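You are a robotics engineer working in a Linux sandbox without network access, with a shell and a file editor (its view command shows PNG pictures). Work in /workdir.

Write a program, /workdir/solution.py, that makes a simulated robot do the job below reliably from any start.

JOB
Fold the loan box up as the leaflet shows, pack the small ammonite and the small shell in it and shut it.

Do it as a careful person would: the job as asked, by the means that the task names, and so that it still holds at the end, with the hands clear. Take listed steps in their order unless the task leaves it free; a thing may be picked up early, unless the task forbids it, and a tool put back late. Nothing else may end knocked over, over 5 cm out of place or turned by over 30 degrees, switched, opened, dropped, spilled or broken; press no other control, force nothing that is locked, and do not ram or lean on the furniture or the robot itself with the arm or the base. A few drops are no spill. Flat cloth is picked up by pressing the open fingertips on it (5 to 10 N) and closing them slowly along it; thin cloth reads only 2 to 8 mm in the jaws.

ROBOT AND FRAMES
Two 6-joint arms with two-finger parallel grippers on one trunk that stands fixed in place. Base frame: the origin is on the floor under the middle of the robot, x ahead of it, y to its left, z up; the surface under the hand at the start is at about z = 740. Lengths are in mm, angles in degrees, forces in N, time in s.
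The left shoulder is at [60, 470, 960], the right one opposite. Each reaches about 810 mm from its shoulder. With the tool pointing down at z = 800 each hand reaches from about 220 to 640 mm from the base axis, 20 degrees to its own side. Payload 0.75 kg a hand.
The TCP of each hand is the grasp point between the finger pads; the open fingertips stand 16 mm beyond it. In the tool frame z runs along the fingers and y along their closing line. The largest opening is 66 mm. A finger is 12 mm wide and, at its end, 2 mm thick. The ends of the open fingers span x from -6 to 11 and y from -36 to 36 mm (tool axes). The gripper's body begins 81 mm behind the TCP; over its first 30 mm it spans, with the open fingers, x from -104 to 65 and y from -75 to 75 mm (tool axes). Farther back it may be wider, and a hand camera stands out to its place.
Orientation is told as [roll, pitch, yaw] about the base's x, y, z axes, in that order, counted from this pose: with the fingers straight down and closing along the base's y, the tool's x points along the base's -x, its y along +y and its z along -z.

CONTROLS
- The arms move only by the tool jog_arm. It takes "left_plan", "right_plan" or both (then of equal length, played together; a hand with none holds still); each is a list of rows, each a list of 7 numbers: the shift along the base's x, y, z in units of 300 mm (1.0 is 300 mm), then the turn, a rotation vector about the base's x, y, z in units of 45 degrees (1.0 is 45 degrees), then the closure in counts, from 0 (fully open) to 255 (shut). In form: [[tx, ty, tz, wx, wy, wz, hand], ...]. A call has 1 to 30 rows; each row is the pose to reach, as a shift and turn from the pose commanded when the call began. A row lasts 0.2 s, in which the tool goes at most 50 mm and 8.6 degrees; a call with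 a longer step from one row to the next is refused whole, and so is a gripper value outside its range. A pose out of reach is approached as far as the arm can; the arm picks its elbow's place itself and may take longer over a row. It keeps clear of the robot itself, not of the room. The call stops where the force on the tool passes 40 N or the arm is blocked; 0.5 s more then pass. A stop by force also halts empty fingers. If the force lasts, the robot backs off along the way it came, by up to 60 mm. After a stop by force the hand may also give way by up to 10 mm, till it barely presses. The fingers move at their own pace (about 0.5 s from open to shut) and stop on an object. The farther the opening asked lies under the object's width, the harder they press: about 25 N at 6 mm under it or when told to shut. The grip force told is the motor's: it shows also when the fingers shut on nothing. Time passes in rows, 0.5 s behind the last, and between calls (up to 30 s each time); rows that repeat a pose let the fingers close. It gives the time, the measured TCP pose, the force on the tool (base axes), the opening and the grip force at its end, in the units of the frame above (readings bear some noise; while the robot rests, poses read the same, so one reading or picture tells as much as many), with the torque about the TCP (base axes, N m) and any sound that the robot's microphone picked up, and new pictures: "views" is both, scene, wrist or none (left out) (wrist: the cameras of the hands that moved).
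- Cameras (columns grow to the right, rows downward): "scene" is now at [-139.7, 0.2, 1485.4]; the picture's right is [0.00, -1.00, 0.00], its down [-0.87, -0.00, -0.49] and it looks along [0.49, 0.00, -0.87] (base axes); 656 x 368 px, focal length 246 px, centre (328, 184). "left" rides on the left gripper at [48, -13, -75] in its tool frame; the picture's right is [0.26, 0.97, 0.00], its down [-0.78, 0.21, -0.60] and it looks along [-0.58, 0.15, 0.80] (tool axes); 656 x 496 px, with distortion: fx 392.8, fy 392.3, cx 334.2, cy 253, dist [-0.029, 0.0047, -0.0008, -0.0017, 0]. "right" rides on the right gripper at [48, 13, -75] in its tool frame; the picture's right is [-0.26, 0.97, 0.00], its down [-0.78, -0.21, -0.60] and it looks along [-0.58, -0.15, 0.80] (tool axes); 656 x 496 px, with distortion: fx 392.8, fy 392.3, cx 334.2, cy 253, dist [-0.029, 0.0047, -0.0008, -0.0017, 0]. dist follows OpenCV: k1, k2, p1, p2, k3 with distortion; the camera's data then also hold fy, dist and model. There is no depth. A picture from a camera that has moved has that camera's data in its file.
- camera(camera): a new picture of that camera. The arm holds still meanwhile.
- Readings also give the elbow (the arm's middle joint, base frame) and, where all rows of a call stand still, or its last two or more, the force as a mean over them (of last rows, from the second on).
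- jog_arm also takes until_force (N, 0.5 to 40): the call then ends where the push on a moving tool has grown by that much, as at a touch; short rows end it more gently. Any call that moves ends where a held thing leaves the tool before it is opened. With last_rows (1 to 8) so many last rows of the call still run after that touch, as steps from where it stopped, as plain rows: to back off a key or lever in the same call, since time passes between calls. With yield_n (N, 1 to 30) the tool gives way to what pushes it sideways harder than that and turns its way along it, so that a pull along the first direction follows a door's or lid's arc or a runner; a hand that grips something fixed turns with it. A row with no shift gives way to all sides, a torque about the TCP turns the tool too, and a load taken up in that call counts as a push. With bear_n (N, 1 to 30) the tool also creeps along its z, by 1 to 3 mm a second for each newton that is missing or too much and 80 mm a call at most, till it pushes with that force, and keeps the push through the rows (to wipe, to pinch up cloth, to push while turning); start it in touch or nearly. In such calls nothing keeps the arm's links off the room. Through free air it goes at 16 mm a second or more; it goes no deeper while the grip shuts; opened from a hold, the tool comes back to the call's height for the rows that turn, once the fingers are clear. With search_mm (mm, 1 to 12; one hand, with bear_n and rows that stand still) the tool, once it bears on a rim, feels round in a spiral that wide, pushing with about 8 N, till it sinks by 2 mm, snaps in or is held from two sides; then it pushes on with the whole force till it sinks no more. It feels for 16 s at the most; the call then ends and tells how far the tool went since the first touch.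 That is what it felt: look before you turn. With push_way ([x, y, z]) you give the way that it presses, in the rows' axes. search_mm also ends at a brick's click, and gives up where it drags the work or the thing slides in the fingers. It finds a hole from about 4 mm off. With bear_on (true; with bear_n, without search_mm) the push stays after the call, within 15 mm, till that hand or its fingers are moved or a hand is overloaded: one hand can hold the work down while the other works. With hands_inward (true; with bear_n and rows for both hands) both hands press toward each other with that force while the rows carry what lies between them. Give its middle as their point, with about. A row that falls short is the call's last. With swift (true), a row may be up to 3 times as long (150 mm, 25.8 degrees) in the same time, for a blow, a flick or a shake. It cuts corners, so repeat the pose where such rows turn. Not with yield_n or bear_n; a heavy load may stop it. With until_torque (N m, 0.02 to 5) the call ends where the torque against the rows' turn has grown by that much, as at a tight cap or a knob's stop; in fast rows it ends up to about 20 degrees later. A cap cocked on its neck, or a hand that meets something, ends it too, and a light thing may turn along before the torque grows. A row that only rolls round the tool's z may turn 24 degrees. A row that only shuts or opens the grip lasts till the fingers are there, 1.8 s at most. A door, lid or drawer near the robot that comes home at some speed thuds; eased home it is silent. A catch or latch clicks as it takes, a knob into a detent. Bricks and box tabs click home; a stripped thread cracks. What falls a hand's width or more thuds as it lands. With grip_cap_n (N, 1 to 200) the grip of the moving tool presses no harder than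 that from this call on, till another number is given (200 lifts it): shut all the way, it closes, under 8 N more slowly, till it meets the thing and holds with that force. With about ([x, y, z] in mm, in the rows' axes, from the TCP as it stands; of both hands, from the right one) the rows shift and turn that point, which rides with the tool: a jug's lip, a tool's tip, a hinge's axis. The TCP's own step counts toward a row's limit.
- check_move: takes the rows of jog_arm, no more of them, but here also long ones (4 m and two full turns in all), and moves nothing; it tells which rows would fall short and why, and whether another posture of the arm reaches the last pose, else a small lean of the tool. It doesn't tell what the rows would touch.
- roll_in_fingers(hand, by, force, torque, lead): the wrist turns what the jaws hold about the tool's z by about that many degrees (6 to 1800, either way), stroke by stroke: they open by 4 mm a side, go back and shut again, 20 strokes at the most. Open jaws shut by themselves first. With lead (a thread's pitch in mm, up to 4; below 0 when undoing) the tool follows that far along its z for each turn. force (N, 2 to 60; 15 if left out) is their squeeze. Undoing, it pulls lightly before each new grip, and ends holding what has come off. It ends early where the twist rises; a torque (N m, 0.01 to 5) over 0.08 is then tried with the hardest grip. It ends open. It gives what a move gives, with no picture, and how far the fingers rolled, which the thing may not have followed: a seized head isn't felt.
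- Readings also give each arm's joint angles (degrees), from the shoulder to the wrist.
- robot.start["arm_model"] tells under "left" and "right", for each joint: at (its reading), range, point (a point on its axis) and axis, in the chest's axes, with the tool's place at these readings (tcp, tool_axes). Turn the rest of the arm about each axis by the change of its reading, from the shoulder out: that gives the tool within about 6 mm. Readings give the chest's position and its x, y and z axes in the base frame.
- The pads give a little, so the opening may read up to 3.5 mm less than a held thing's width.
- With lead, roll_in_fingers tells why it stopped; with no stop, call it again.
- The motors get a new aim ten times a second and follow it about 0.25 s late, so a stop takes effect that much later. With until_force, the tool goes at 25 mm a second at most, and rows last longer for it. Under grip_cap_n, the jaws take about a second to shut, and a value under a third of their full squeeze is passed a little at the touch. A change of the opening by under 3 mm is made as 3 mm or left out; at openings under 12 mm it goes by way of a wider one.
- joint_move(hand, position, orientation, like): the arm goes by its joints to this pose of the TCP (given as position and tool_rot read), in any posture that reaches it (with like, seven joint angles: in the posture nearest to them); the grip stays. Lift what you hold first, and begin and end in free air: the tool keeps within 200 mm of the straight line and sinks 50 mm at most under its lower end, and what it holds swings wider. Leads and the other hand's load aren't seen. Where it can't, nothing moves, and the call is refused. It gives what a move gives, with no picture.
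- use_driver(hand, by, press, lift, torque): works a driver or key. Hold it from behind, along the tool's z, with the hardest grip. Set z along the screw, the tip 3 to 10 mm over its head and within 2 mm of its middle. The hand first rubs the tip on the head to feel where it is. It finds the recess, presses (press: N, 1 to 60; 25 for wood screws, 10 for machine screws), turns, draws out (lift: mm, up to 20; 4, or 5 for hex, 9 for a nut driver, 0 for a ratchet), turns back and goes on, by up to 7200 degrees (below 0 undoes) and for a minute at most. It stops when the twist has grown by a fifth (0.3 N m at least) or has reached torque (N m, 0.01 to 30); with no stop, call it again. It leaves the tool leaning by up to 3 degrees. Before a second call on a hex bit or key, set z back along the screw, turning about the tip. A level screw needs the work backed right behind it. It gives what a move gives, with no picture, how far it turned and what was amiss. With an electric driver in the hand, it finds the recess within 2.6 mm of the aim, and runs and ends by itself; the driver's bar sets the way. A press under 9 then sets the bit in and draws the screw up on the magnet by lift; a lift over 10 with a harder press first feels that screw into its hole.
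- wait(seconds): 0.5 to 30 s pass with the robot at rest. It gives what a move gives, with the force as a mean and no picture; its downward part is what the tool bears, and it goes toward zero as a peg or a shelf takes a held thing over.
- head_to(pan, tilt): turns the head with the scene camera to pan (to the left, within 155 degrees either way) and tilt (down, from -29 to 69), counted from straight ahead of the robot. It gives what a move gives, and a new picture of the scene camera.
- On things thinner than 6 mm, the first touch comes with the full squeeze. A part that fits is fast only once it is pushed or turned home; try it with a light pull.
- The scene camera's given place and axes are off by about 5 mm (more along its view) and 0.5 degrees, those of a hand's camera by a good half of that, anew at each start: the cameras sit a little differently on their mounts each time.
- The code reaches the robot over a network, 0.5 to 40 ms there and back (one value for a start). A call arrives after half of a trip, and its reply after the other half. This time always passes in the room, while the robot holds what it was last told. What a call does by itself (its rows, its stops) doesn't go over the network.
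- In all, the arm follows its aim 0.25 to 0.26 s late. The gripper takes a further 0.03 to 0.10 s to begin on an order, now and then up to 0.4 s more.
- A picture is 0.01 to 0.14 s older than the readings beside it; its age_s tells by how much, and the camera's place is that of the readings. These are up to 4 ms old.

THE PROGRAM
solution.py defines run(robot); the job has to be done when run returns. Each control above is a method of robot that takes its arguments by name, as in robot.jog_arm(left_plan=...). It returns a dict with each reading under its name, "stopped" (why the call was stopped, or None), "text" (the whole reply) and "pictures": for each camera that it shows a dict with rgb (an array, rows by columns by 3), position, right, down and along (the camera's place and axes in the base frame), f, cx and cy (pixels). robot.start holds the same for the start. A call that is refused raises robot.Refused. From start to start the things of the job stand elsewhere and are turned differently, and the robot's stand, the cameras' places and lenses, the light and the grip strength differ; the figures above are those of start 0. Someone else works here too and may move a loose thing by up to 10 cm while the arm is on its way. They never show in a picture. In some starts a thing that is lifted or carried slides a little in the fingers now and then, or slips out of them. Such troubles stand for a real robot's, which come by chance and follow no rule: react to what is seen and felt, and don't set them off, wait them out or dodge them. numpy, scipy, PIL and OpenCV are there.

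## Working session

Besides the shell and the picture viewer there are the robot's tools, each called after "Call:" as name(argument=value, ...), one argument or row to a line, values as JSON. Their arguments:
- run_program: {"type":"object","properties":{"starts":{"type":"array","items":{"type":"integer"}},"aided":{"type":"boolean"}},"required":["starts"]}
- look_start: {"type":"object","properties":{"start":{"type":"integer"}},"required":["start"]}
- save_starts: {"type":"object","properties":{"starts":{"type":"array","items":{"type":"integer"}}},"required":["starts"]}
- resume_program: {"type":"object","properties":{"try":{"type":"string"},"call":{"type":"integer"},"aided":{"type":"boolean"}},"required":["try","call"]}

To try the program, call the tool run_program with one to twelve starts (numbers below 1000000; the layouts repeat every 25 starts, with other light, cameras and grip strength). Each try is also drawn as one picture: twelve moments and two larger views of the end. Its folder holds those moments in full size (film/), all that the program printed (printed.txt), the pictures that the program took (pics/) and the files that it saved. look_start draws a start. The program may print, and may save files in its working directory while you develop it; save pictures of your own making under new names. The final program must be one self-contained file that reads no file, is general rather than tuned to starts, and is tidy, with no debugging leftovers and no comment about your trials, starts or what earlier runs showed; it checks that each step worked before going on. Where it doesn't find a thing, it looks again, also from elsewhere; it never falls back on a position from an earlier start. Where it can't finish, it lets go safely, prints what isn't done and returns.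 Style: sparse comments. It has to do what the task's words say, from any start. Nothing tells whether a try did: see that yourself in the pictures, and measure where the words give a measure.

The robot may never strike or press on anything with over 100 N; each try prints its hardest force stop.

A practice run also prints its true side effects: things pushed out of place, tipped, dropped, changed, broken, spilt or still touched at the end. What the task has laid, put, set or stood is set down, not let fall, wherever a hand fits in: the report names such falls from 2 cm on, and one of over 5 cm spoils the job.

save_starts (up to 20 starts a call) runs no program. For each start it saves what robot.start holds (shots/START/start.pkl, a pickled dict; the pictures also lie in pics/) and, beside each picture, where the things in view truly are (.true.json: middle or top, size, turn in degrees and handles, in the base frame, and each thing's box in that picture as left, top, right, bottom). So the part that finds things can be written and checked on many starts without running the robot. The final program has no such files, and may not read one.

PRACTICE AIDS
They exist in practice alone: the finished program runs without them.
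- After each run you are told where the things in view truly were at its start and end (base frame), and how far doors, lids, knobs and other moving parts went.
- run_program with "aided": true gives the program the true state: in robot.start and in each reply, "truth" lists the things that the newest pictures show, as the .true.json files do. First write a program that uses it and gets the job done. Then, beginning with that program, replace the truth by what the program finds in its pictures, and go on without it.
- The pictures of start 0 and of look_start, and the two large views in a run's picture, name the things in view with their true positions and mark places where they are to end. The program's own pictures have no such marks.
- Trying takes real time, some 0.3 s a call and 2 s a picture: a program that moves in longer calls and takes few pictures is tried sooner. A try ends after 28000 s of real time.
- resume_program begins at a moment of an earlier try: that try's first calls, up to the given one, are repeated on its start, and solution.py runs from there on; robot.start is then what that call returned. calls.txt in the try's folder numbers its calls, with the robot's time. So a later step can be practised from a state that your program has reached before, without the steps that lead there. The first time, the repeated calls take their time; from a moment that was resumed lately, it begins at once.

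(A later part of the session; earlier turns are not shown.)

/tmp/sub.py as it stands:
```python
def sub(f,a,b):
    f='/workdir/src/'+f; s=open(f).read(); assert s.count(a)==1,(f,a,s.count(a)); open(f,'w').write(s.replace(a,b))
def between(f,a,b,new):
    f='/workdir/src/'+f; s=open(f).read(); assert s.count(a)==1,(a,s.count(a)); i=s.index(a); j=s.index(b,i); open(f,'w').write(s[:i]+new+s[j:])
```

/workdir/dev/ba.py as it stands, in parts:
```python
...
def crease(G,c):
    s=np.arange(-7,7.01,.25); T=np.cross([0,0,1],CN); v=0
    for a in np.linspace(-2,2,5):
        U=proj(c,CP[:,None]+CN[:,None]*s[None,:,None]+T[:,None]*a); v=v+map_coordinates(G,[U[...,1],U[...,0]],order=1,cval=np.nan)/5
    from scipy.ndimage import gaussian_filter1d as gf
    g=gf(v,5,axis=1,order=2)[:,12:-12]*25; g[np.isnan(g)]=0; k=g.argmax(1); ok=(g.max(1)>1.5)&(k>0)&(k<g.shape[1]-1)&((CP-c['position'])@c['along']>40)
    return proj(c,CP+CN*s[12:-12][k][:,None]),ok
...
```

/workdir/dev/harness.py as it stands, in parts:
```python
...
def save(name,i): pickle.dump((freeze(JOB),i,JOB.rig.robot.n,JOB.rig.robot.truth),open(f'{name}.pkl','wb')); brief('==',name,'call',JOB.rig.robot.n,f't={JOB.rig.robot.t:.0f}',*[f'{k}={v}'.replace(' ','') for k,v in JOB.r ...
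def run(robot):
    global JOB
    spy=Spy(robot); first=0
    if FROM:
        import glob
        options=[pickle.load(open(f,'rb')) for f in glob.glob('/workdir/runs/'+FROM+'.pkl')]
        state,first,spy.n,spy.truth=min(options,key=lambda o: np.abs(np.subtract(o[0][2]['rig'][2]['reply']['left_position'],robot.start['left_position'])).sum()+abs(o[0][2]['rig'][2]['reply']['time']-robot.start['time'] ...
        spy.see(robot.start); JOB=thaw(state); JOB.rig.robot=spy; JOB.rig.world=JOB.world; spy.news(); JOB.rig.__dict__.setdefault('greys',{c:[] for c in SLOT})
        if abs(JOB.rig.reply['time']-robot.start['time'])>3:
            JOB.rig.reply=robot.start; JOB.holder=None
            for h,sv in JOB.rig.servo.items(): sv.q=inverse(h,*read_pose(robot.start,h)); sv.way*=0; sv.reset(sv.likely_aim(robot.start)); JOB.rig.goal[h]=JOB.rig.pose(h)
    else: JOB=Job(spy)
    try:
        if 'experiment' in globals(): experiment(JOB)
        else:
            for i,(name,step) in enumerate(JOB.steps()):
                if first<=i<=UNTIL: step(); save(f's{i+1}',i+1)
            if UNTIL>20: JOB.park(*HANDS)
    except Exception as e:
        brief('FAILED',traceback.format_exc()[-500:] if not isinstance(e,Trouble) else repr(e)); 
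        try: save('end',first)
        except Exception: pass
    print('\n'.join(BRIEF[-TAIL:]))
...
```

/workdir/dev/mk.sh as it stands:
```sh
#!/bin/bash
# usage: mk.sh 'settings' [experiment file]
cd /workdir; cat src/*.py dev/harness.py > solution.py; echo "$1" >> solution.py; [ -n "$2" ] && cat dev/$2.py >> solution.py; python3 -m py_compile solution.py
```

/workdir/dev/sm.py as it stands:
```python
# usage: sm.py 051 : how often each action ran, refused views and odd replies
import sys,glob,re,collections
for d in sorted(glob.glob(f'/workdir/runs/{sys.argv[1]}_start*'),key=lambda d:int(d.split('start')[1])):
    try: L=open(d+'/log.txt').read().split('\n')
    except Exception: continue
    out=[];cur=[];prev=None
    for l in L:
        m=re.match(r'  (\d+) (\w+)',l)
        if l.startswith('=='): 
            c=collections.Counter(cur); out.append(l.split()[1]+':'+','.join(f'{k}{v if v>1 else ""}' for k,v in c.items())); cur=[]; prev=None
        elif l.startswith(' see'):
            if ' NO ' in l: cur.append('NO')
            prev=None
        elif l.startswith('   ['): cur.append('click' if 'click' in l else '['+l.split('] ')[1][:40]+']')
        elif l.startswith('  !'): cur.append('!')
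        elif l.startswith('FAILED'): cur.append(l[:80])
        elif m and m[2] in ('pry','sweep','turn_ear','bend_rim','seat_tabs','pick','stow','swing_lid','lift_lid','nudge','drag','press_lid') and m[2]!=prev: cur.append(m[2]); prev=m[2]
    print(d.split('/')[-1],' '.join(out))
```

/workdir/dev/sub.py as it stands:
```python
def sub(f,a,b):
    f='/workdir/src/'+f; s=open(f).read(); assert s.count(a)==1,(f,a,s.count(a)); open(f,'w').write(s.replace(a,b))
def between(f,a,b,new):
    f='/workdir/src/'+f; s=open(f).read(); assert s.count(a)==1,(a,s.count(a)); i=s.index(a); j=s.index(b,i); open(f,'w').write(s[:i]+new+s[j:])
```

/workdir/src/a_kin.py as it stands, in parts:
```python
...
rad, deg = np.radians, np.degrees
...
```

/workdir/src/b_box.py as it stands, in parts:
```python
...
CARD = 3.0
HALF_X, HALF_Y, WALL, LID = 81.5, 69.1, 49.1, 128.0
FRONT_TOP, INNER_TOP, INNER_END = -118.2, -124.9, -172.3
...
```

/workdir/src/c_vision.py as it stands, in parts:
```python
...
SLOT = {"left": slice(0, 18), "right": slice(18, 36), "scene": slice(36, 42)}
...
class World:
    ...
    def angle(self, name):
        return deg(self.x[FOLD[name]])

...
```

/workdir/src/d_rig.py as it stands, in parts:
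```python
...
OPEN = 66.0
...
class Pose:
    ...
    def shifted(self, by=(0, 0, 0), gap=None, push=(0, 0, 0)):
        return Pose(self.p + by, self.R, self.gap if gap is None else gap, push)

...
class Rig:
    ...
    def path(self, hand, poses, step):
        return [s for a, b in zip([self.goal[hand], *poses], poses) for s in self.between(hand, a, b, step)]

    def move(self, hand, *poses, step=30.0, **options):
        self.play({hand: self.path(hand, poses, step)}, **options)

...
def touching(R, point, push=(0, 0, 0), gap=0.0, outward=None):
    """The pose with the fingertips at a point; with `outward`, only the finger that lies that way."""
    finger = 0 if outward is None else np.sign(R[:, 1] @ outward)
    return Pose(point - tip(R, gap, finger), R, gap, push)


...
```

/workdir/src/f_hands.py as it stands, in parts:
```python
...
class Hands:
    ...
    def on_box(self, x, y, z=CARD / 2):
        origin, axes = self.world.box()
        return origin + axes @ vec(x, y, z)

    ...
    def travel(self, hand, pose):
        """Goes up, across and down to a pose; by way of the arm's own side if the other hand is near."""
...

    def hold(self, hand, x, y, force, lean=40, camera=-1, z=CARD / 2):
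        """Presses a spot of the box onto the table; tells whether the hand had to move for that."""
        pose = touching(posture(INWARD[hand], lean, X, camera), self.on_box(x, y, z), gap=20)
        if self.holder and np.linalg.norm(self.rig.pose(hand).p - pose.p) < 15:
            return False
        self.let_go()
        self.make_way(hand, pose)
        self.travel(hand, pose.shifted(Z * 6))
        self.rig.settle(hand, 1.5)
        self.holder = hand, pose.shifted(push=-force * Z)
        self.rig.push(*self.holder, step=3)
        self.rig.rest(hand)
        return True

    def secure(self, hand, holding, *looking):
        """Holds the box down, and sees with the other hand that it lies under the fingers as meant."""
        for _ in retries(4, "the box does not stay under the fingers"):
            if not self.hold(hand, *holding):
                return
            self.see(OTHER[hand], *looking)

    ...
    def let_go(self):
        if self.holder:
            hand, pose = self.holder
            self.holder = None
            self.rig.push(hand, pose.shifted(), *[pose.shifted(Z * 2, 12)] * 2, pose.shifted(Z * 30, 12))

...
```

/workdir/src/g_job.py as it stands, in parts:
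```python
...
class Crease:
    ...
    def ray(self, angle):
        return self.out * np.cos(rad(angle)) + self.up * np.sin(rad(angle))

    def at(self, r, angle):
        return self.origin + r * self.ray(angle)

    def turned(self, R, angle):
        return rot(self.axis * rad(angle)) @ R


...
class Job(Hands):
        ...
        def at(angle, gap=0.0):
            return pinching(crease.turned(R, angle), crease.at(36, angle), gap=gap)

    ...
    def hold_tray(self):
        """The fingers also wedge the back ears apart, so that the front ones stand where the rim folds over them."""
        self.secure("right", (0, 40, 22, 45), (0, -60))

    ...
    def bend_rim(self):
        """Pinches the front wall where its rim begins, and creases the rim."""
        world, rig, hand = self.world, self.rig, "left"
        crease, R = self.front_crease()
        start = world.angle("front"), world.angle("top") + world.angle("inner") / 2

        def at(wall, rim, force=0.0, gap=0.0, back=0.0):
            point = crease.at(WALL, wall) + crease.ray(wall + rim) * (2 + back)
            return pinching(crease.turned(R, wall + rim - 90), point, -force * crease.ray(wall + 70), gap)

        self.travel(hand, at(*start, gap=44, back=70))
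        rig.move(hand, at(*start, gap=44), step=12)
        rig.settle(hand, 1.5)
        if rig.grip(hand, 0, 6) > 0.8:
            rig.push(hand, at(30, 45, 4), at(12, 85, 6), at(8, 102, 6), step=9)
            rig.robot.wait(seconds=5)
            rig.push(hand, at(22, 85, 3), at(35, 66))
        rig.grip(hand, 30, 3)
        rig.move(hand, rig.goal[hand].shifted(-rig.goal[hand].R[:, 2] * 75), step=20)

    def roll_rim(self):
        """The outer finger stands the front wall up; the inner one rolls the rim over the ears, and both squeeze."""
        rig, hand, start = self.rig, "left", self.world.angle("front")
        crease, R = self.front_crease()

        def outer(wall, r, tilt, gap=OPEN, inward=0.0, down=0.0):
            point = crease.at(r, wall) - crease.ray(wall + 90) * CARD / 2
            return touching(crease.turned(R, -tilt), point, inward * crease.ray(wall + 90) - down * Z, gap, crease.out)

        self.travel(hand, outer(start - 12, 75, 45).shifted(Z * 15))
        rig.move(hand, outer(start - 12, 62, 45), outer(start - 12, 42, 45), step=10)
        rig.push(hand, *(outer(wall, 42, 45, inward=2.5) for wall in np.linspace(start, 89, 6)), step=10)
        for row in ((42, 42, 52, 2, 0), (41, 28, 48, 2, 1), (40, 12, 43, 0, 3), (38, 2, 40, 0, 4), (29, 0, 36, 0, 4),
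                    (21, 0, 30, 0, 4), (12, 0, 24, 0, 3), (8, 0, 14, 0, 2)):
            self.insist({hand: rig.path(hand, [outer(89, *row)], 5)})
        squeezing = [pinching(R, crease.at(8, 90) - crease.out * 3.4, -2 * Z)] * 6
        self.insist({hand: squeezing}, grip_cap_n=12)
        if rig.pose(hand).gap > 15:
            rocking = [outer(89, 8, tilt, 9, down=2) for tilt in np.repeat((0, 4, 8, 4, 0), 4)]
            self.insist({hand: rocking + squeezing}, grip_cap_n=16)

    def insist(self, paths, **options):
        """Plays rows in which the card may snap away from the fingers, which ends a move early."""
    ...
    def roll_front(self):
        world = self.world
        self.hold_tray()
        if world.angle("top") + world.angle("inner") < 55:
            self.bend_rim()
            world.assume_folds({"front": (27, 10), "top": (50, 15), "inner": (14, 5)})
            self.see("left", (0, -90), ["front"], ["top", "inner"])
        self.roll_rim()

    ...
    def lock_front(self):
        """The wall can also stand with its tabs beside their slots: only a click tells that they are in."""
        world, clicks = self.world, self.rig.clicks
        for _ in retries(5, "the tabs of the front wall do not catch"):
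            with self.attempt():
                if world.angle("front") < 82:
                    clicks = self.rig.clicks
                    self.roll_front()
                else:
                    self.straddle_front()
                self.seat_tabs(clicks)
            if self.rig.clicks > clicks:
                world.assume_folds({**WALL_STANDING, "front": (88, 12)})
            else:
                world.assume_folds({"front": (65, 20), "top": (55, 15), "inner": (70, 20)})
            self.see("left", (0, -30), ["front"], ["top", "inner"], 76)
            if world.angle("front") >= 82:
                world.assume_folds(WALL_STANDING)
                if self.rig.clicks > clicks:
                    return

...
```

```bash
cd /workdir && python3 dev/sm.py 057; python3 dev/sm.py 058;  python3 dev/sm.py 059; python3 dev/sm.py 061; cat dev/fr.sh; ls dev old; ls notes* *.md 2>/dev/null
```

```text
057_start3 s1: end:pick,FAILED Trouble('the fossils are not out of the way')
057_start9 s1: s2:pick s3:drag2 s4:pry2,sweep2,drag s5:drag,turn_ear4 s6:pry,sweep s7:bend_rim,seat_tabs2,click s8:drag2,pry3,sweep3 s9:drag,pick2,stow2 s10:lift_lid,swing_lid
057_start14 s1:NO s2:pick s3:drag s4:pry2,sweep2,drag s5:drag2,turn_ear4 s6:pry,sweep end:bend_rim,[stopped in row 2 (left hand): the held t],seat_tabs2,[right hand out of reach, approached as f]2,FAILED     ~~~~~~~~~~~~~~~~~~^^^^^^^^^^^^^^^^^^^^^^^^^^^^^^^^^^^^^^^^^^^^^^^^^^^
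057_start15 s1:NO4 s2:pick s3:drag2,NO9 s4:pry2,sweep2,drag2 s5:drag,turn_ear4 s6:pry,sweep end:bend_rim,[stopped in row 2 (left hand): the held t]2,seat_tabs,[right hand out of reach, approached as f]2,FAILED     ~~~~~~~~~~~~~~~~~~^^^^^^^^^^^^^^^^^^^^^^^^^^^^^^^^^^^^^^^^^^^^^^^^^^^
057_start16 s1:NO s2:pick s3:drag s4:pry2,sweep2,drag2 s5:drag2,turn_ear4 s6:pry,sweep end:bend_rim,[stopped in row 2 (left hand): the held t]4,seat_tabs2,[right hand out of reach, approached as f]66,[stopped in row 2 (right hand): the force],FAILED     ~~~~~~~~~~~~~~~~~~^^^^^^^^^^^^^^^^^^^^^^^^^^^^^^^^^^^^^^^^^^^^^^^^^^^
057_start17 s1: s2:pick s3:drag2 s4:pry2,sweep2,drag s5:drag,turn_ear4 s6:pry,sweep end:bend_rim,[stopped in row 2 (left hand): the held t]2,seat_tabs2,[right hand out of reach, approached as f]2,FAILED     ~~~~~~~~~~~~~~~~~~^^^^^^^^^^^^^^^^^^^^^^^^^^^^^^^^^^^^^^^^^^^^^^^^^^^
057_start18 s1: s2:pick s3:drag2 s4:pry3,sweep3,drag s5:drag2,turn_ear4 s6:pry,sweep end:bend_rim,[stopped in row 2 (left hand): the held t]2,seat_tabs2,[stopped in row 3 (left hand): the held t],click,[right hand out of reach, approached as f]2,FAILED     ~~~~~~~~~~~~~~~~~~^^^^^^^^^^^^^^^^^^^^^^^^^^^^^^^^^^^^^^^^^^^^^^^^^^^
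057_start19 s1: s2:pick s3:drag2,NO8 s4:pry2,sweep2,drag2 s5:drag2,turn_ear4 s6:pry,sweep end:bend_rim,[stopped in row 2 (left hand): the held t]2,seat_tabs,[right hand out of reach, approached as f]2,FAILED     ~~~~~~~~~~~~~~~~~~^^^^^^^^^^^^^^^^^^^^^^^^^^^^^^^^^^^^^^^^^^^^^^^^^^^
058_start17 rolled:bend_rim
059_start3 s1: s2:pick s3:drag2,NO8 end:pry7,sweep7,drag,NO3,FAILED Trouble('the near side does not stay up')
059_start20 s1:! s2:pick s3:drag2 s4:pry2,sweep2,drag s5:drag2,turn_ear4 s6:pry,sweep s7:bend_rim,seat_tabs,click s8:drag2,pry3,sweep3 s9:drag,pick3,stow2 s10:lift_lid,swing_lid
059_start21 s1: s2:pick s3:drag s4:pry2,sweep2,drag s5:drag2,turn_ear4 s6:pry,sweep s7:bend_rim,seat_tabs,click s8:drag2,pry3,sweep3 s9:pick2,stow2 s10:lift_lid,swing_lid
059_start22 s1: s2:pick s3:drag2 s4:pry2,sweep2,drag s5:drag2,turn_ear4 s6:pry,sweep s7:bend_rim,seat_tabs,click s8:drag2,pry3,sweep3 s9:drag4,pick2,stow2 s10:lift_lid,swing_lid
059_start23 s1: s2:pick s3:drag2,NO s4:pry2,sweep2,drag3 s5:drag2,turn_ear4 s6:pry,sweep s7:bend_rim,[stopped in row 2 (left hand): the held t],seat_tabs2,click s8:drag4,pry4,sweep4 s9:pick2,stow2 s10:lift_lid,swing_lid
059_start24 s1: s2: s3:drag s4:pry2,sweep2,drag s5:drag2,turn_ear4 s6:pry,sweep s7:bend_rim,seat_tabs,click s8:drag2,pry3,sweep3 s9:drag,pick2,stow2 s10:lift_lid,swing_lid
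059_start39 s1: s2:pick s3:drag s4:pry2,sweep2,drag s5:drag2,turn_ear4 s6:pry,sweep s7:bend_rim,[stopped in row 20 (left hand): the held ],seat_tabs,click,NO end:drag9,FAILED Trouble('the box does not follow the fingers')
059_start40 s1:NO4 s2:pick s3:drag2 s4:pry2,sweep2,drag2 s5:drag2,turn_ear4 s6:pry,sweep s7:bend_rim,[stopped in row 4 (left hand): the held t],seat_tabs,click s8:drag3,pry3,sweep3 s9:pick2,stow2 s10:lift_lid,swing_lid
059_start41 s1:NO7 s2:pick s3:drag s4:pry2,sweep2,drag s5:drag,turn_ear4 s6:pry,sweep s7:bend_rim,seat_tabs,click s8:drag2,pry3,sweep3 s9:pick2,stow2 s10:lift_lid,swing_lid
059_start42 s1: s2:pick s3:drag2 s4:pry2,sweep2,drag s5:drag2,turn_ear4 s6:pry,sweep s7:bend_rim,[stopped in row 2 (left hand): the held t]3,seat_tabs,click s8:drag2,pry3,sweep3 s9:drag,pick2,stow2 s10:lift_lid,swing_lid
059_start43 s1: s2:pick s3:drag2 s4:pry2,sweep2,drag2 s5:drag2,turn_ear4 s6:pry,sweep s7:bend_rim,seat_tabs3,click s8:drag4,pry3,sweep3 s9:pick2,stow2 s10:lift_lid,swing_lid
059_start44 s1: s2:pick s3:drag2,NO5 s4:pry2,sweep2,drag s5:drag,turn_ear4 s6:pry,sweep s7:bend_rim,[stopped in row 2 (left hand): the held t]3,seat_tabs2,click s8:drag3,pry3,sweep3 s9:pick3,stow2 s10:lift_lid,swing_lid
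061_start3 s1: s2:pick s3:drag2 s4:pry2,sweep2,drag end:drag3,turn_ear7,FAILED Trouble('the near front ear does not stay in')
061_start28 s1:NO4 s2:pick s3:drag3,NO s4:pry2,sweep2,drag end:drag2,turn_ear7,FAILED Trouble('the near front ear does not stay in')
061_start39 s1: s2:pick s3:drag s4:pry2,sweep2,drag s5:drag,turn_ear4 s6:pry,sweep s7:bend_rim,seat_tabs,click s8:drag2,pry3,sweep3 s9:drag,pick2,stow2 s10:lift_lid,swing_lid
061_start43 s1: s2:pick s3:drag2 s4:pry2,sweep2,drag s5:drag,turn_ear4 s6:pry,sweep s7:bend_rim,[stopped in row 2 (left hand): the held t]2,[stopped in row 1 (left hand): the held t],seat_tabs,click s8:drag3,pry3,sweep3 s9:drag,pick2,stow2 s10:lift_lid,swing_lid
061_start50 s1: s2:pick s3:drag5,NO s4:pry2,sweep2,drag s5:drag2,turn_ear4 s6:pry,sweep s7:bend_rim,seat_tabs,click s8:drag2,pry3,sweep3 s9:pick2,stow2 s10:lift_lid,swing_lid
061_start61 end:NO93,FAILED Trouble('the blank is not to be seen')
#!/bin/bash
# short form of a front wall trace
sed 's/stopped in row . (left hand): the held thing left.*/LEFT/; s/ [NF][FB]E=[0-9]*\(~[0-9]*([0-9]*)\)\?//g; s/ [NF]S=[0-9]*//g; s/  */ /g; s/ r tip\[ \?-\?[0-9]\.[0-9]\? [45][0-9].*//; s/insist //; /</s/ \(top\|inner\|front\)=[0-9]*//g; s/ e\[[^]]*\]//g' /workdir/runs/$1/log.txt | cut -c1-170
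dev:
ba.py
bacams.pkl
base.py
cal1.pkl
cal8.pkl
calib.py
cat.py
collect.py
dbg.py
e60.py
e61.py
e62.py
e63.py
e64.py
exp.py
exp_click.py
exp_lid0.py
exp_lid1.py
exp_lid2.py
exp_lid3.py
exp_roll.py
exp_tuck.py
exp_wings.py
fake.py
fr.sh
geo.py
harness.py
hull.py
kin.py
lib.py
mk.sh
mosaic.py
moved.py
ops.py
sm.py
st.py
stiff.py
sub.py
t.py
top.py
truepose.npy
vw.py

old:
dbg.py
ops.py
src
src_056
src_059
src_061
```

```bash
cd /workdir && for r in 057_start14 057_start17 059_start21 062_start61; do echo $r; sed -n '/== s5/,/let_go/p' runs/$r/log.txt | grep -v "travel  \|pry \|sweep\|bend_rim\|see" | sed 's/ r tip.*//' | cut -c1-170 | head -22; done; cat dev/exp_roll.py
```

```text
057_start14
== s5 call 220 t=505
== s6 call 239 t=547
  252 roll_rim front=88 top=44 NFE=92 FFE=92 box=(349,-3,178) 
  253 insist front=90 NFE=95 FFE=96  l tip[-46.5 -51.8  58.3] e[-1.5  0.1 -1.2] F[ 2.7 -4.4  1.7] g52.6
  254 insist top=51 inner=23  l tip[-46.3 -50.1  53.7] e[-1.3 -0.2  1.4] F[ 2.7 -3.6  2.1] g49.7
  255 insist top=64 inner=32 NS=85 NFE=97 FS=85  l tip[-46.7 -50.6  45.3] e[-1.7 -0.4  0.8] F[ 1.8 -3.2  3.6] g43.7
  256 insist top=81 NS=88 NFE=93 FS=88 FFE=93  l tip[-46.6 -52.8  37.2] e[-1.6 -1.6 -1.5] F[ 1.8 -3.6  2.6] g40.8
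  257 insist top=93 inner=36 NS=90 FS=90  l tip[-46.3 -53.6  28.6] e[-1.2 -0.6 -0.4] F[ 2.9 -3.2  3.4] g36.0
  258 insist top=98 inner=43  l tip[-46.6 -56.1  22.6] e[-1.5 -0.1  1.7] F[-0.5 -0.4  6.7] g30.2
   [259] stopped in row 2 (left hand): the held thing left the tool; the commanded pose is now the measured one
  259 insist inner=58 <90.5 97.8 58.4 tab 27.0,1.8 G6.3>  l tip[-47.2 -60.3  18.1] e[-2.3 -1.4  6.1] F[ 0.4 -0.6  0.7] g22.6
  260 insist NFE=91 FFE=91 <90.5 97.7 58.6 tab 26.9,1.8 G6.8>  l tip[-47.6 -60.1  18. ] e[-2.6 -1.2  6. ] F[-0.4 -3.1  4.2] g22.6
  261 insist top=94 inner=67 <88.8 93.7 66.7 tab 23.6,1.7 G28.5>  l tip[-47.9 -61.9  18.2] e[-2.8  1.7 10.3] F[-0.2 -0.5  2.1] g19.7
  262 insist  <88.8 92.9 67.7 tab 23.4,1.7 G14.1>  l tip[-48.  -61.9  18.3] e[-2.9  3.5 10.3] F[-1.8  2.8 -0. ] g19.7
  263 let_go top=92 inner=69 <88.8 92.5 68.6 tab 23.0,1.6 G12.9> 
057_start17
== s5 call 239 t=532
  242 hold back=0 lid=0 
== s6 call 260 t=575
  273 roll_rim front=86 top=52 NFE=91 FFE=94 
  274 insist front=90 top=50 NFE=96 FFE=98  l tip[-46.6 -51.   59.3] e[-1.5  1.  -0. ] F[ 2.3 -3.9  1. ] g51.6
  275 insist top=55 inner=18 FS=82 FFE=96  l tip[-46.8 -50.   53.3] e[-1.7  0.   1. ] F[ 1.5 -2.7  0.8] g48.8
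  276 insist front=87 top=74 inner=23 NS=86 NFE=93 FS=86 FFE=93  l tip[-47.1 -52.2  44.8] e[-2.1 -1.9  0.4] F[ 2.3 -3.2  3.1] g43.2
  277 insist top=89 inner=26 NS=89 NFE=90 FS=89 FFE=89  l tip[-47.2 -53.3  36.7] e[-2.2 -2.  -1.9] F[ 1.8 -2.4  4. ] g40.0
  278 insist top=96 inner=31  l tip[-46.9 -53.6  28.8] e[-1.9 -0.5 -0.2] F[ 1.2 -1.6  3.2] g36.8
   [279] stopped in row 2 (left hand): the held thing left the tool; the commanded pose is now the measured one
  279 insist front=89 inner=46  l tip[-47.8 -56.6  21.3] e[-2.7 -0.6  0.3] F[ 1.7 -0.5  2. ] g30.4
  280 insist top=93 inner=38  l tip[-48.3 -56.4  30.5] e[-3.  -0.5  9.6] F[-1.4 -1.4  0.1] g30.4
   [281] stopped in row 2 (left hand): the held thing left the tool; the commanded pose is now the measured one
  281 insist top=96 inner=52 <89.7 96.4 51.7 tab 33.3,5.7 G0.6>  l tip[-51.5 -59.   25.6] e[-6.3 -0.5 13.7] F[1.1 0.7 3.4] g24.0
  282 insist inner=50 <89.7 96.4 49.8 tab 34.7,6.7 G1.8>  l tip[-51.7 -58.5  25.8] e[-6.4  0.  13.9] F[ 3.1 -4.   3. ] g24.0
  283 insist inner=62 <89.5 96.3 62.0 tab 25.3,1.8 G18.8>  l tip[-52.4 -61.6  26. ] e[-7.   1.8 18.1] F[ 1.2 -0.8  4.1] g17.2
  284 insist  <89.2 96.5 62.1 tab 25.0,1.8 G13.7>  l tip[-52.5 -61.8  26. ] e[-7.1  3.5 18.1] F[-1.6  1.4  4.7] g17.2
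  285 let_go  <89.1 96.4 62.8 tab 24.5,1.6 G12.3> 
059_start21
== s5 call 252 t=554
  253 let_go lid=0 
062_start61
== s5 call 222 t=497
  225 hold box=(385,1,179) 
== s6 call 245 t=542
  259 roll_rim front=89 NFE=93 FFE=94 
  260 insist top=44  l tip[-46.2 -52.   59.9] e[-1.2 -0.1  0.5] F[ 2.5 -4.2  1.6] g51.7
  261 insist top=51 inner=22 NFE=96 FFE=97  l tip[-46.2 -49.6  53.9] e[-1.1  0.4  1.6] F[ 1.8 -3.   2.4] g48.6
  262 insist front=91 top=55 inner=38 FS=84  l tip[-46.6 -50.1  46.7] e[-1.6  0.1  2.3] F[ 3.8 -3.2  5.9] g42.9
  263 insist top=49 inner=60 NS=84 FFE=95  l tip[-46.8 -51.1  41. ] e[-1.7  0.   2.3] F[ 1.9 -2.9  5.9] g40.0
  264 insist top=47 inner=74 NFE=94  l tip[-46.9 -52.7  35.4] e[-1.8  0.2  6.5] F[ 3.5 -5.3 10.5] g36.3
  265 insist top=45 inner=93 NFE=92 FFE=92  l tip[-47.6 -55.6  27.9] e[-2.5  0.2  6.9] F[ 2.2 -5.6 17.1] g29.9
  266 insist top=48 inner=101 NS=86 FS=86 <90.6 47.7 101.1 tab 31.2,10.2 G7.3>  l tip[-48.  -58.4  24.2] e[-2.9  0.3 12.2] F[ 2.3 -2.7 17.5] g25.1
  267 insist front=89 top=52 inner=110 NFE=90 FFE=90 FBE=88 <89.1 52.5 109.5 tab 20.8,5.6 G24.3>  l tip[-48.7 -62.3  21.7] e[-3.5  1.4 13.8] F[ 0.4 -1.6 11.4] g17.6
  268 insist top=59 NBE=90 <89.5 58.8 110.9 tab 14.7,3.1 G8.6>  l tip[-48.4 -64.5  20.5] e[-3.3  1.1 12.5] F[ 0.5 -1.6  3.8] g14.1
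  269 let_go top=70 NS=88 NBE=87 FS=88 FBE=86 <90.0 69.7 110.3 tab 6.3,1.0 G12.1> 
def run(robot):
    spy,rig=resume(robot,'028_start1/b'); w=rig.world; L=Lab(spy,rig); h='left'; L.holding('right',22)
    view=Pose((345,130,870),natural(w,'left',vec(345,130,870),lean(-85,0,X)))
    c=Crease(w,'front'); R0=L.posture(h,c.origin,X,0,c.out); f=Finger(h,R0)
    gap=lambda: print('gap',rig.reply['left_finger_gap'],end=' ')
    def pinch(a,t,gap=0,back=0,force=0):
        R=rot(c.axis*rad(a+t-90))@R0
        return Pose(c.at(49.1,a)+c.ray(a+t)*(2+back)-R@vec(3.5,0,TIP_Z),R,gap,-force*c.ray(a+70))
    rig.move(h,pinch(43,12,40,70)); rig.move(h,pinch(43,12,40,0),step=12); rig.settle(h)
    rig.play({h:[pinch(43,12)]*6},free=False); gap(); L.show('grip',f)
    for (a0,t0,f0),(a1,t1,f1) in (((43,12,0),(30,45,4)),((30,45,4),(12,85,6)),((12,85,6),(4,118,6))):
        rig.play({h:[pinch(a0+(a1-a0)*k,t0+(t1-t0)*k,force=f0+(f1-f0)*k) for k in np.linspace(0,1,8)[1:]]},free=False); gap(); L.show(t1,f)
    spy.wait(seconds=5); L.show('held',f)
    rig.play({h:[pinch(4+31*k,118-42*k,force=6*(1-k)) for k in np.linspace(0,1,8)]},free=False); L.show('back',f)
    rig.play({h:[pinch(35,76,30)]*3+[pinch(35,76,30,b) for b in (20,40,60,75)]},free=False); L.show('rest',f)
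    rig.move(h,view.shifted(vec(0,40,30))); L.look(h); L.show('free'); save_state(rig,spy,'a')
    def outer(a,r,tilt,gap=OPEN,push=0*Z): return Finger(h,rot(-c.axis*rad(tilt))@R0,c.out).at(c.at(r,a)-1.5*c.ray(a+90),push,gap)
    f=Finger(h,R0,c.out); a0=w.angle('front')
    travel(rig,h,outer(a0-12,75,45).shifted(Z*15),870,0)
    rig.move(h,outer(a0-12,62,45),outer(a0-12,42,45),step=10); L.show('under',f)
    rig.move(h,*[outer(a,42,45,push=2.5*c.ray(a+90)) for a in np.linspace(a0,89,6)],step=10,free=False); L.show('up',f); spy.camera(camera='left')
    back=-2*c.out
    for r,tilt,g in ((41,28,50),(40,12,42),(38,0,40),(30,-3,38),(23,-3,32),(21,0,22),(20,0,14)):
        rig.move(h,outer(89,r,tilt,g,-3*Z*(tilt<20)+back*(tilt>20)),step=6,free=False); gap(); L.show(r,f)
    save_state(rig,spy,'c')
    rig.play({h:[outer(89,20,0,9,-2*Z).shifted(gap=0,push=-2*Z)]*4},free=False); gap(); L.show('squeeze',f)
    rig.play({h:[rig.goal[h].shifted(gap=30)]*4},free=False); L.show('open',f)
    rig.move(h,rig.goal[h].shifted(Z*60),view); L.look(h); L.show('end')
    save_state(rig,spy,'d')
```

```bash
cd /workdir; grep -n -A3 "def hold_tray" old/src_056/g_job.py; ls runs/057_start14/; grep -n -A3 "def hold_tray" runs/057_start14/*.py; grep -m3 "r tip.*" -o <(sed -n '/== s6/,$p' runs/057_start14/log.txt); for r in 062_start65 062_start66 059_start23 059_start43 057_start14 057_start17 057_start16; do grep "== s[56]" runs/$r/log.txt | tr '\n' ' '; echo $r; done
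```

```text
calls.txt
end.pkl
film.png
log.txt
printed.txt
s1.pkl
s2.pkl
s3.pkl
s4.pkl
s5.pkl
s6.pkl
solution.py
view3_0.pkl
1324:    def hold_tray(self):
1325-        self.hold("right", 0, 52, 22, 45, gap=12)
1326-        self.see("left", (0, -60))
1327-
r tip[ 2.2 49.6  4.1] e[ 1.4  2.6 -0.9] F[-0.7 -1.1 20.2] g12.0
r tip[ 2.2 49.6  4.1] e[ 1.4  2.6 -0.9] F[ 0.8  0.2 21.2] g12.0
r tip[ 2.2 49.6  4. ] e[ 1.4  2.6 -1. ] F[-0.3 -0.4 19.9] g12.0
== s5 call 255 t=550 == s6 call 286 t=609 062_start65
== s5 call 246 t=525 == s6 call 297 t=621 062_start66
== s5 call 264 t=587 == s6 call 285 t=631 059_start23
== s5 call 249 t=565 == s6 call 274 t=612 059_start43
== s5 call 220 t=505 == s6 call 239 t=547 057_start14
== s5 call 239 t=532 == s6 call 260 t=575 057_start17
== s5 call 241 t=546 == s6 call 262 t=589 057_start16
```

```bash
cd /workdir && python3 - <<'E'
exec(open('/workdir/dev/sub.py').read())
sub('g_job.py','''        start = world.angle("front"), world.angle("top") + world.angle("inner") / 2
''','''        start = world.angle("front"), world.angle("top") + world.angle("inner")
''')
sub('g_job.py','point = crease.at(WALL, wall) + crease.ray(wall + rim) * (2 + back)','point = crease.at(WALL, wall) + crease.ray(wall + rim / 4) * RIM + crease.ray(wall + rim) * (3 + back)')
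sub('b_box.py','HALF_X, HALF_Y, WALL, LID = 81.5, 69.1, 49.1, 128.0','HALF_X, HALF_Y, WALL, RIM, LID = 81.5, 69.1, 49.1, 6.7, 128.0')
sub('g_job.py','at(30, 45, 4), at(12, 85, 6), at(8, 102, 6), step=9','at(25, 40, 4), at(4, 80, 8), at(0, 112, 10), step=9')
sub('g_job.py','at(22, 85, 3), at(35, 66))','at(15, 90, 3), at(28, 68))')
sub('f_hands.py','def hold(self, hand, x, y, force, lean=40, camera=-1, z=CARD / 2):','def hold(self, hand, x, y, force, lean=40, camera=-1, z=CARD / 2, gap=20):')
sub('f_hands.py','self.on_box(x, y, z), gap=20)','self.on_box(x, y, z), gap=gap)')
sub('g_job.py','''        """The fingers also wedge the back ears apart, so that the front ones stand where the rim folds over them."""
        self.secure("right", (0, 40, 22, 45), (0, -60))''','''        self.secure("right", (0, 52, 22, 45, -1, CARD / 2, 12), (0, -60))''')
s=open('/workdir/dev/harness.py').read()
s=s.replace("JOB.rig.__dict__.setdefault('greys',{c:[] for c in SLOT})","JOB.rig.__dict__.setdefault('greys',{c:[0.0] for c in SLOT}); JOB.world.__dict__.setdefault('margins',np.full((1,1),500.))")
open('/workdir/dev/harness.py','w').write(s)
E
cat > dev/e65.py <<'E'
def experiment(J):
    J.let_go(); J.lock_front(); save('s7',7)
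E
cat > dev/T <<'E'
TRACE={"pry","sweep","insist","pick","set_down","stow","tuck_flap","swing_lid","seat_tabs","turn_ear","bend_rim","nudge"}; KEEP=False; TAIL=1; FINE=True
E
dev/mk.sh "$(cat dev/T); FROM='0[56][279]_start*/s6'" e65
```

```text
(no output)
```

Call:
resume_program(
  try="062_start66",
  call=297,
  aided=true,
)

```text
start 66: the program ran to its end; ended at 746 s after 67 calls; force stops 1, the hardest at 45 N; side effects: none; picture: runs/063_start66/film.png
truly, at the start (base frame, mm): loan box middle [240.0, -86.0, 741.0], turned -176.0 degrees; small ammonite middle [463.0, 155.0, 751.0], turned 53.0 degrees; loan box inside top [240.0, -87.0, 743.0], turned -176.0 degrees; small shell middle [336.0, 112.0, 751.0], turned -106.0 degrees; loan box left side middle [346.0, -78.0, 741.0], turned to -0.0 degrees (shut 90.0, open 0.0); loan box left back ear middle [352.0, -171.0, 741.0], turned to 0.0 degrees (shut 90.0, open 0.0); loan box left front ear middle [339.0, 16.0, 741.0], turned to -0.0 degrees (shut 90.0, open 0.0); loan box back wall middle [246.0, -179.0, 741.0], turned to -0.0 degrees (shut 90.0, open 0.0); loan box inner wall middle [229.0, 63.0, 741.0], turned to 0.0 degrees (shut 90.0, open 0.0); loan box front wall middle [233.0, 8.0, 741.0], turned to -0.0 degrees (shut 90.0, open 0.0); loan box wall top middle [231.0, 36.0, 741.0], turned to -0.0 degrees (shut 90.0, open 0.0); loan box left lid wing middle [348.0, -264.0, 741.0], turned to 0.0 degrees (shut 90.0, open 0.0); loan box lid middle [252.0, -267.0, 741.0], turned to -0.0 degrees (shut 90.0, open 0.0); box leaflet middle [669.0, -169.0, 873.0], turned -93.0 degrees; loan box lid flap middle [258.0, -351.0, 741.0], turned to 0.0 degrees (shut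 90.0, open 0.0)
truly, at the end (base frame, mm): loan box middle [367.0, -19.0, 742.0], turned 176.0 degrees; small ammonite middle [305.0, 268.0, 751.0], turned 54.0 degrees; loan box inside top [366.0, -21.0, 743.0], turned 176.0 degrees; small shell middle [406.0, 268.0, 751.0], turned -106.0 degrees; loan box right back ear middle [307.0, -82.0, 766.0], turned to 85.2 degrees (shut 90.0, open 0.0); loan box back wall middle [359.0, -112.0, 742.0], turned to -0.0 degrees (shut 90.0, open 0.0); loan box right side middle [285.0, -12.0, 766.0], turned to 88.9 degrees (shut 90.0, open 0.0); loan box left back ear middle [416.0, -91.0, 766.0], turned to 85.4 degrees (shut 90.0, open 0.0); loan box right lid wing middle [257.0, -196.0, 742.0], turned to 0.0 degrees (shut 90.0, open 0.0); loan box lid middle [352.0, -201.0, 741.0], turned to -0.0 degrees (shut 90.0, open 0.0); loan box wall top middle [372.0, 47.0, 791.0], turned to 82.3 degrees (shut 90.0, open 0.0); loan box inner wall middle [371.0, 43.0, 767.0], turned to 96.8 degrees (shut 90.0, open 0.0); loan box left side middle [448.0, -25.0, 766.0], turned to 88.9 degrees (shut 90.0, open 0.0); loan box front wall middle [372.0, 50.0, 766.0], turned to 89.5 degrees (shut 90.0, open 0.0); loan box left lid wing middle [447.0, -211.0, 742.0], turned to 0.1 degrees (shut 90.0, open 0.0); loan box lid flap middle [346.0, -284.0, 742.0], turned to 0.1 degrees (shut 90.0, open 0.0)
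truly, parts that move: loan box left side turns from 90 (shut) to 0 (open) degrees: -0 at the start, -0 to 136.7 on the way, 88.9 at the end; loan box left back ear turns from 90 (shut) to 0 (open) degrees: 0 at the start, -4.5 to 147.7 on the way, 85.4 at the end; loan box left front ear turns from 90 (shut) to 0 (open) degrees: -0 at the start, -4.5 to 146.5 on the way, 89.6 at the end; loan box back wall turns from 90 (shut) to 0 (open) degrees: -0 at the start, -2 to 0.6 on the way, -0 at the end; loan box inner wall turns from 90 (shut) to 0 (open) degrees: 0 at the start, -0.2 to 121.5 on the way, 96.8 at the end; loan box front wall turns from 90 (shut) to 0 (open) degrees: -0 at the start, -3.9 to 91.7 on the way, 89.5 at the end; loan box wall top turns from 90 (shut) to 0 (open) degrees: -0 at the start, -0.4 to 83.6 on the way, 82.3 at the end; loan box left lid wing turns from 90 (shut) to 0 (open) degrees: 0 at the start, 0 to 0.1 on the way, 0.1 at the end
== s7 call 364 t=746
```

```bash
cd /workdir && cut -c1-215 runs/063_start66/log.txt
```

```text
 see304 l 30 ok 236 237 1 box[6.7 7. ] 0.4 FBE=91~2(86)
  305 travel   l tip[ -46.4 -144.6  103.5] e[-1.4 -0.7  0.8] F[-0.2  1.1  1.2] g43.7
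  306 bend_rim   l tip[ -44.4 -112.1   41. ] e[ 0.5 -1.   0.1] F[ 2.3 -0.3  1.3] g43.7
  307 bend_rim   l tip[ -45.  -111.9   41. ] e[ 0.  -0.8  0.1] F[ 4.2 -3.8  2.6] g1.9
  308 bend_rim front=0 top=11 inner=100  l tip[ -45.1 -123.8    4.2] e[-0.3 -1.1 -1.7] F[ 3.2 -7.8 12.4] g1.9
  309 bend_rim inner=102 
  310 bend_rim front=24 top=9 inner=64  l tip[ -45.1 -119.6   26.7] e[-0.2 -2.5 -4.1] F[-2.   2.7 -0.4] g1.9
  311 bend_rim front=21 top=7 inner=58  l tip[ -46.7 -117.1   28. ] e[-1.6 -0.3 -2.7] F[-3.4  3.3 -1.2] g29.8
  312 bend_rim   l tip[ -46.5 -109.7  104.2] e[-1.6 -0.7 -1.2] F[ 0.7  0.4 -1.4] g29.8
 see314 l 30 ok 237 260 2 box[6.3 7.2] 0.3 front=15~0(21) top=53~4(7) inner=16~4(58) FBE=92~2(86)
  316 roll_rim FFE=88 
  317 roll_rim front=86 NFE=89 
  318 insist inner=60  l tip[-45.3 -53.3  57.5] e[-0.4 -1.3 -1.9] F[ 2.4 -3.2  1.6] g51.8 r tip[ 2.4 50.3  5.4] e[1.6 1.6 0.4] F[ 0.7 -0.3 21.8] g11.8
  319 insist front=91 inner=69 NFE=91 FFE=95  l tip[-45.7 -49.2  53.9] e[-0.6  0.8  1.6] F[ 3.3 -2.5  2.9] g49.0 r tip[ 2.4 50.3  5.4] e[1.6 1.6 0.4] F[ 0.4 -1.  21.4] g11.8
  320 insist inner=82 NFE=103 FS=78 FFE=97  l tip[-46.2 -47.9  50.7] e[-1.1  2.2  6.3] F[ 4.2 -4.6  9. ] g43.4 r tip[ 2.3 50.4  5.4] e[1.4 1.7 0.4] F[ 0.1 -1.1 22.3] g11.8
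  321 insist top=9 inner=87 FS=80  l tip[-46.  -47.6  49.7] e[-0.9  3.4 11. ] F[ 4.4 -5.  14.9] g41.9 r tip[ 2.3 50.4  5.3] e[1.4 1.7 0.3] F[-0.4 -0.8 20.8] g11.8
  322 insist inner=92 NFE=98  l tip[-46.4 -49.3  48.4] e[-1.2  3.6 19.5] F[ 8.4 -9.3 22.3] g39.1 r tip[ 2.2 50.5  5.3] e[1.3 1.8 0.3] F[-0.9 -0.6 20. ] g11.8
  323 insist inner=95 FFE=95  l tip[-46.9 -52.2  47.7] e[-1.7  3.6 26.8] F[ 11.4 -11.5  31.2] g32.5 r tip[ 2.1 51.   5.2] e[1.2 2.3 0.2] F[ 0.1  1.3 22.2] g11.8
   [324] stopped in row 2 (left hand): the force on the tool passed its limit at 45 N (the readings are from after the stop); the commanded pose is now the mea
  324 insist front=88 top=13 NFE=91 FFE=89 box=(368,-18,176)  l tip[-49.2 -54.6  48.5] e[-3.9  4.  36.6] F[-0.8 -0.5  4.7] g30.7 r tip[ 1.3 50.7  5.7] e[0.5 2.1 0.7] F[-1.1  0.   0.3] g11.8
  325 withdraw front=52 top=7 inner=58 NFE=87 FFE=86 
  326 withdraw NS=81 NBE=85 box=(366,-18,176) 
 see328 l 30 ok 250 250 3 box[6.3 7.2] 0.2 front=49~0(52) top=55~15(7) inner=70~20(58) FBE=92~2(85)
 see333 l 30 ok 206 233 1 box[7.1 6.5] 0.2 top=55~3(7) inner=70~3(58) FBE=92~2(85)
  336 roll_rim front=90 NFE=90 FS=78 FFE=90 
  337 insist   l tip[-46.2 -52.2  60.2] e[-1.3 -0.3  0.7] F[ 3.  -3.5  1.9] g51.8 r tip[ 0.4 49.2  5.2] e[-0.6  0.3  0.2] F[ 0.1 -1.4 22.9] g11.8
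  338 insist inner=69  l tip[-46.3 -49.5  53.8] e[-1.3  0.5  1.5] F[ 2.1 -3.9  2.2] g48.7 r tip[ 0.4 49.2  5.2] e[-0.6  0.3  0.2] F[-0.6 -0.6 22.7] g11.8
  339 insist top=11 inner=87  l tip[-46.3 -50.5  46.7] e[-1.3 -0.5  2.2] F[ 2.3 -2.1  5.6] g42.8 r tip[ 0.4 49.2  5.2] e[-0.6  0.3  0.2] F[-0.4 -1.1 21. ] g11.8
  340 insist inner=95 FS=80  l tip[-46.4 -50.2  43.3] e[-1.3  0.9  4.7] F[ 4.1 -4.2  8.1] g40.6 r tip[ 0.2 49.2  5.2] e[-0.7  0.3  0.2] F[-0.3 -1.4 21.4] g11.8
  341 insist inner=100  l tip[-46.5 -51.5  40.8] e[-1.5  1.4 11.9] F[ 7.5 -7.6 16.6] g37.8 r tip[ 0.1 49.2  5.1] e[-0.8  0.3  0.1] F[-1.  -0.8 21.8] g11.8
  342 insist top=14 inner=107 FS=82  l tip[-46.8 -53.2  37. ] e[-1.7  2.5 16.1] F[ 3.  -3.5 20.2] g33.8 r tip[ 0.1 49.3  5.1] e[-0.8  0.4  0.1] F[ 0.5 -0.9 22.6] g11.8
  343 insist inner=110 NS=83  l tip[-47.3 -55.1  35.6] e[-2.2  3.5 23.7] F[ 5.3 -6.  27.1] g30.4 r tip[ 0.  49.3  5. ] e[-0.9  0.4  0. ] F[ 0.1  0.2 21.2] g11.8
  344 insist top=18 inner=114 FS=84  l tip[-47.1 -57.   34.9] e[-1.8  6.4 27. ] F[ 4.  -3.  18.9] g26.4 r tip[ 0.  49.3  5. ] e[-0.9  0.4  0. ] F[ 0.   1.4 23.9] g11.8
  345 insist top=21 inner=117 NS=85  l tip[-47.6 -58.1  32.1] e[-2.2  7.2 24.2] F[ 4.6 -3.5 13.8] g24.2 r tip[ 0.  49.3  5.1] e[-0.9  0.4  0.1] F[ 0.3  2.  25.4] g11.8
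  346 insist top=57 inner=122 NS=88 FS=88 <90.6 56.6 121.5 tab 7.3,2.3 G14.5>  l tip[-48.7 -65.6  20.9] e[-3.6 -0.1 12.9] F[ 7.5 -9.8 16.3] g8.7 r tip[-0.1 49.4  5.1] e[-1.   0.5  0.1] F[ 0.2  2.4 23.6] g11.8
  347 let_go top=60 inner=120 <90.5 59.8 119.6 tab 6.3,2.0 G13.4>  r tip[ 1.3 51.3 33. ] e[ 0.3  2.4 -2. ] F[-2.  -1.7 -2.7] g11.8
  348 seat_tabs  <90.5 60.4 119.1 tab 6.3,2.0 G13.5>  r tip[ 62.7 -61.6  61.1] e[ 0.6  2.9 -0.9] F[1.1 4.8 0.1] g0.0
  349 seat_tabs  <90.5 60.4 119.1 tab 6.3,2.0 G13.3>  r tip[ 61.2 -63.7  61.8] e[-0.8  0.8 -0.2] F[ 0.8  4.2 -0.6] g0.0
  350 seat_tabs  <90.5 60.5 119.0 tab 6.3,1.9 G13.5>  r tip[ 62.  -64.3  53.9] e[0.1 0.2 1.8] F[1.  3.1 5.5] g0.0
  351 insist  <90.5 61.0 118.6 tab 6.2,1.9 G13.3>  l tip[-49.1 -65.2  20.4] e[-4.   0.3 12.4] F[ 2.6 -4.1 15.2] g8.4 r tip[ 61.9 -64.1  53.9] e[-0.1  0.4  1.8] F[-1.3 -0.2 12.1] g0.0
  352 insist inner=118 <90.5 61.3 118.3 tab 6.2,1.9 G13.7>  l tip[-49.2 -65.3  20.4] e[-4.1  0.3 12.4] F[ 1.2 -4.2 14.9] g8.4 r tip[ 61.9 -64.2  53.8] e[-0.   0.3  1.7] F[-1.1  0.9 13.2] g0.0
  353 insist top=62 <90.5 61.5 118.0 tab 6.3,1.8 G13.5>  l tip[-49.1 -65.2  20.4] e[-4.   0.3 12.4] F[ 2.2 -4.5 14. ] g8.4 r tip[ 61.9 -64.2  53.8] e[-0.   0.3  1.7] F[-0.1  1.6 13.8] g0.0
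  354 insist top=66 inner=114 <90.4 66.2 113.7 tab 6.2,1.4 G14.1>  l tip[-49.1 -65.2  20. ] e[-4.   0.3 12. ] F[ 1.9 -4.  11.5] g8.4 r tip[ 61.8 -63.8  53.4] e[-0.2  0.6  1.3] F[-0.8  3.2 18.3] g0.0
  355 insist top=72 inner=108 <90.3 72.0 108.2 tab 6.2,0.7 G14.1>  l tip[-49.2 -65.2  18.8] e[-4.1  0.3 10.8] F[ 1.2 -2.8  7.4] g8.7 r tip[ 61.9 -63.4  53. ] e[-0.2  1.   0.9] F[-2.7 -0.6 23. ] g0.0
   [356] heard: click, click
  356 insist top=82 inner=97 <90.0 81.8 97.3 tab 7.4,-0.3 G0.1>  l tip[-49.  -65.1  18.8] e[-3.9  0.4 10.8] F[-0.1 -0.5 -0.5] g11.5 r tip[ 61.9 -63.1  51.8] e[-0.2  1.3 -0.2] F[-2.1 -0.9 23.5] g0.0
  357 insist  <90.0 82.7 97.3 tab 6.6,-0.4 G0.1>  l tip[-48.  -66.3  19.2] e[-3.  -0.7 11.2] F[ 2.7 -2.   0.1] g15.5 r tip[ 61.9 -63.2  51.7] e[-0.2  1.3 -0.3] F[-2.1 -0.7 24.6] g0.0
  358 insist top=84 <89.9 83.6 96.9 tab 6.2,-0.5 G0.0>  l tip[-49.7 -65.5  19.2] e[-4.5  0.1 11.3] F[-1.6  0.9 -0.3] g29.4 r tip[ 61.9 -63.3  51.6] e[-0.2  1.2 -0.4] F[-1.2 -1.2 23.6] g0.0
  359 seat_tabs top=82 <89.5 82.3 96.8 tab 7.4,-0.3 G0.1>  r tip[ 52.3  93.7 102.8] e[ 1.  -1.4  0.7] F[-0.6 -3.6 -0.3] g0.0
  360 seat_tabs  <89.5 82.3 96.8 tab 7.4,-0.3 G0.1>  l tip[-43.7 -65.6  74.3] e[ 1.2  0.1 -3.7] F[ 0.5 -0.1 -0.7] g29.4
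  361 travel  <89.5 82.3 96.8 tab 7.4,-0.3 G0.2> 
 see362 l 30 ok 290 290 2 box[6.5 7.5] 0.1 front=93~10(90) top=90~1(82) inner=90~1(97) FBE=93~2(85)
  363 travel  <89.5 82.3 96.8 tab 7.4,-0.3 G0.0> 
 see364 l 30 ok 222 221 1 box[6.1 7.3] -0.0 front=89~1(90) top=90~1(82) inner=90~1(97) NBE=89~2(85) FBE=93~3(85)
== s7 call 364 t=746
```

```bash
cd /workdir && python3 - <<'E'
exec(open('/workdir/dev/sub.py').read())
between('g_job.py','        def outer(wall, r, tilt','        squeezing = [','''        def outer(wall, r, tilt, gap=OPEN, inward=0.0, down=0.0):
            point = crease.at(r, wall) - crease.ray(wall + 90) * CARD / 2
            return touching(crease.turned(R, -tilt), point, inward * crease.ray(wall + 90) - down * Z, gap, crease.out)

        def inner(slope):
            point = crease.at(54, 86) + 39 * crease.ray(slope) - crease.ray(slope + 90) * CARD / 2
            tilt, play = np.interp(slope, (150, 180, 210, 235), (38, 24, 8, 0)), np.interp(slope, (165, 195), (0, 4))
            gap = ((crease.origin - point) @ crease.out + CARD / 2 + play) / np.cos(rad(tilt))
            push = np.interp(slope, (150, 180), (0, 3)) * crease.ray(slope + 90) - (2 - play / 2) * crease.out
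            return touching(crease.turned(R, -tilt), point, push, gap, -crease.out)

        self.travel(hand, outer(start - 12, 75, 45).shifted(Z * 15))
        rig.move(hand, outer(start - 12, 62, 45), outer(start - 12, 42, 45), step=10)
        rig.push(hand, *(outer(wall, 42, 45, inward=2.5) for wall in np.linspace(start, 89, 6)), step=10)
        for slope in range(150, 256, 15):
            self.insist({hand: rig.path(hand, [inner(slope)], 4)})
''')
sub('g_job.py','{"front": (27, 10), "top": (50, 15), "inner": (14, 5)}','{"front": (23, 8), "top": (10, 6), "inner": (56, 8)}')
sub('g_job.py','{"front": (65, 20), "top": (55, 15), "inner": (70, 20)}','{"front": (65, 20), "top": (40, 20), "inner": (70, 15)}')
sub('g_job.py','if world.angle("top") + world.angle("inner") < 55:','if world.angle("top") + world.angle("inner") < 45:')
E
sed -i "s/g{r\[h+'_finger_gap'\]}\"/g{r[h+'_finger_gap']}\/{g.gap:.0f} G{r[h+'_gripper_force']:.0f}\"/" dev/harness.py; dev/mk.sh "$(cat dev/T); FROM='0[56][279]_start*/s6'" e65
```

```text
(no output)
```

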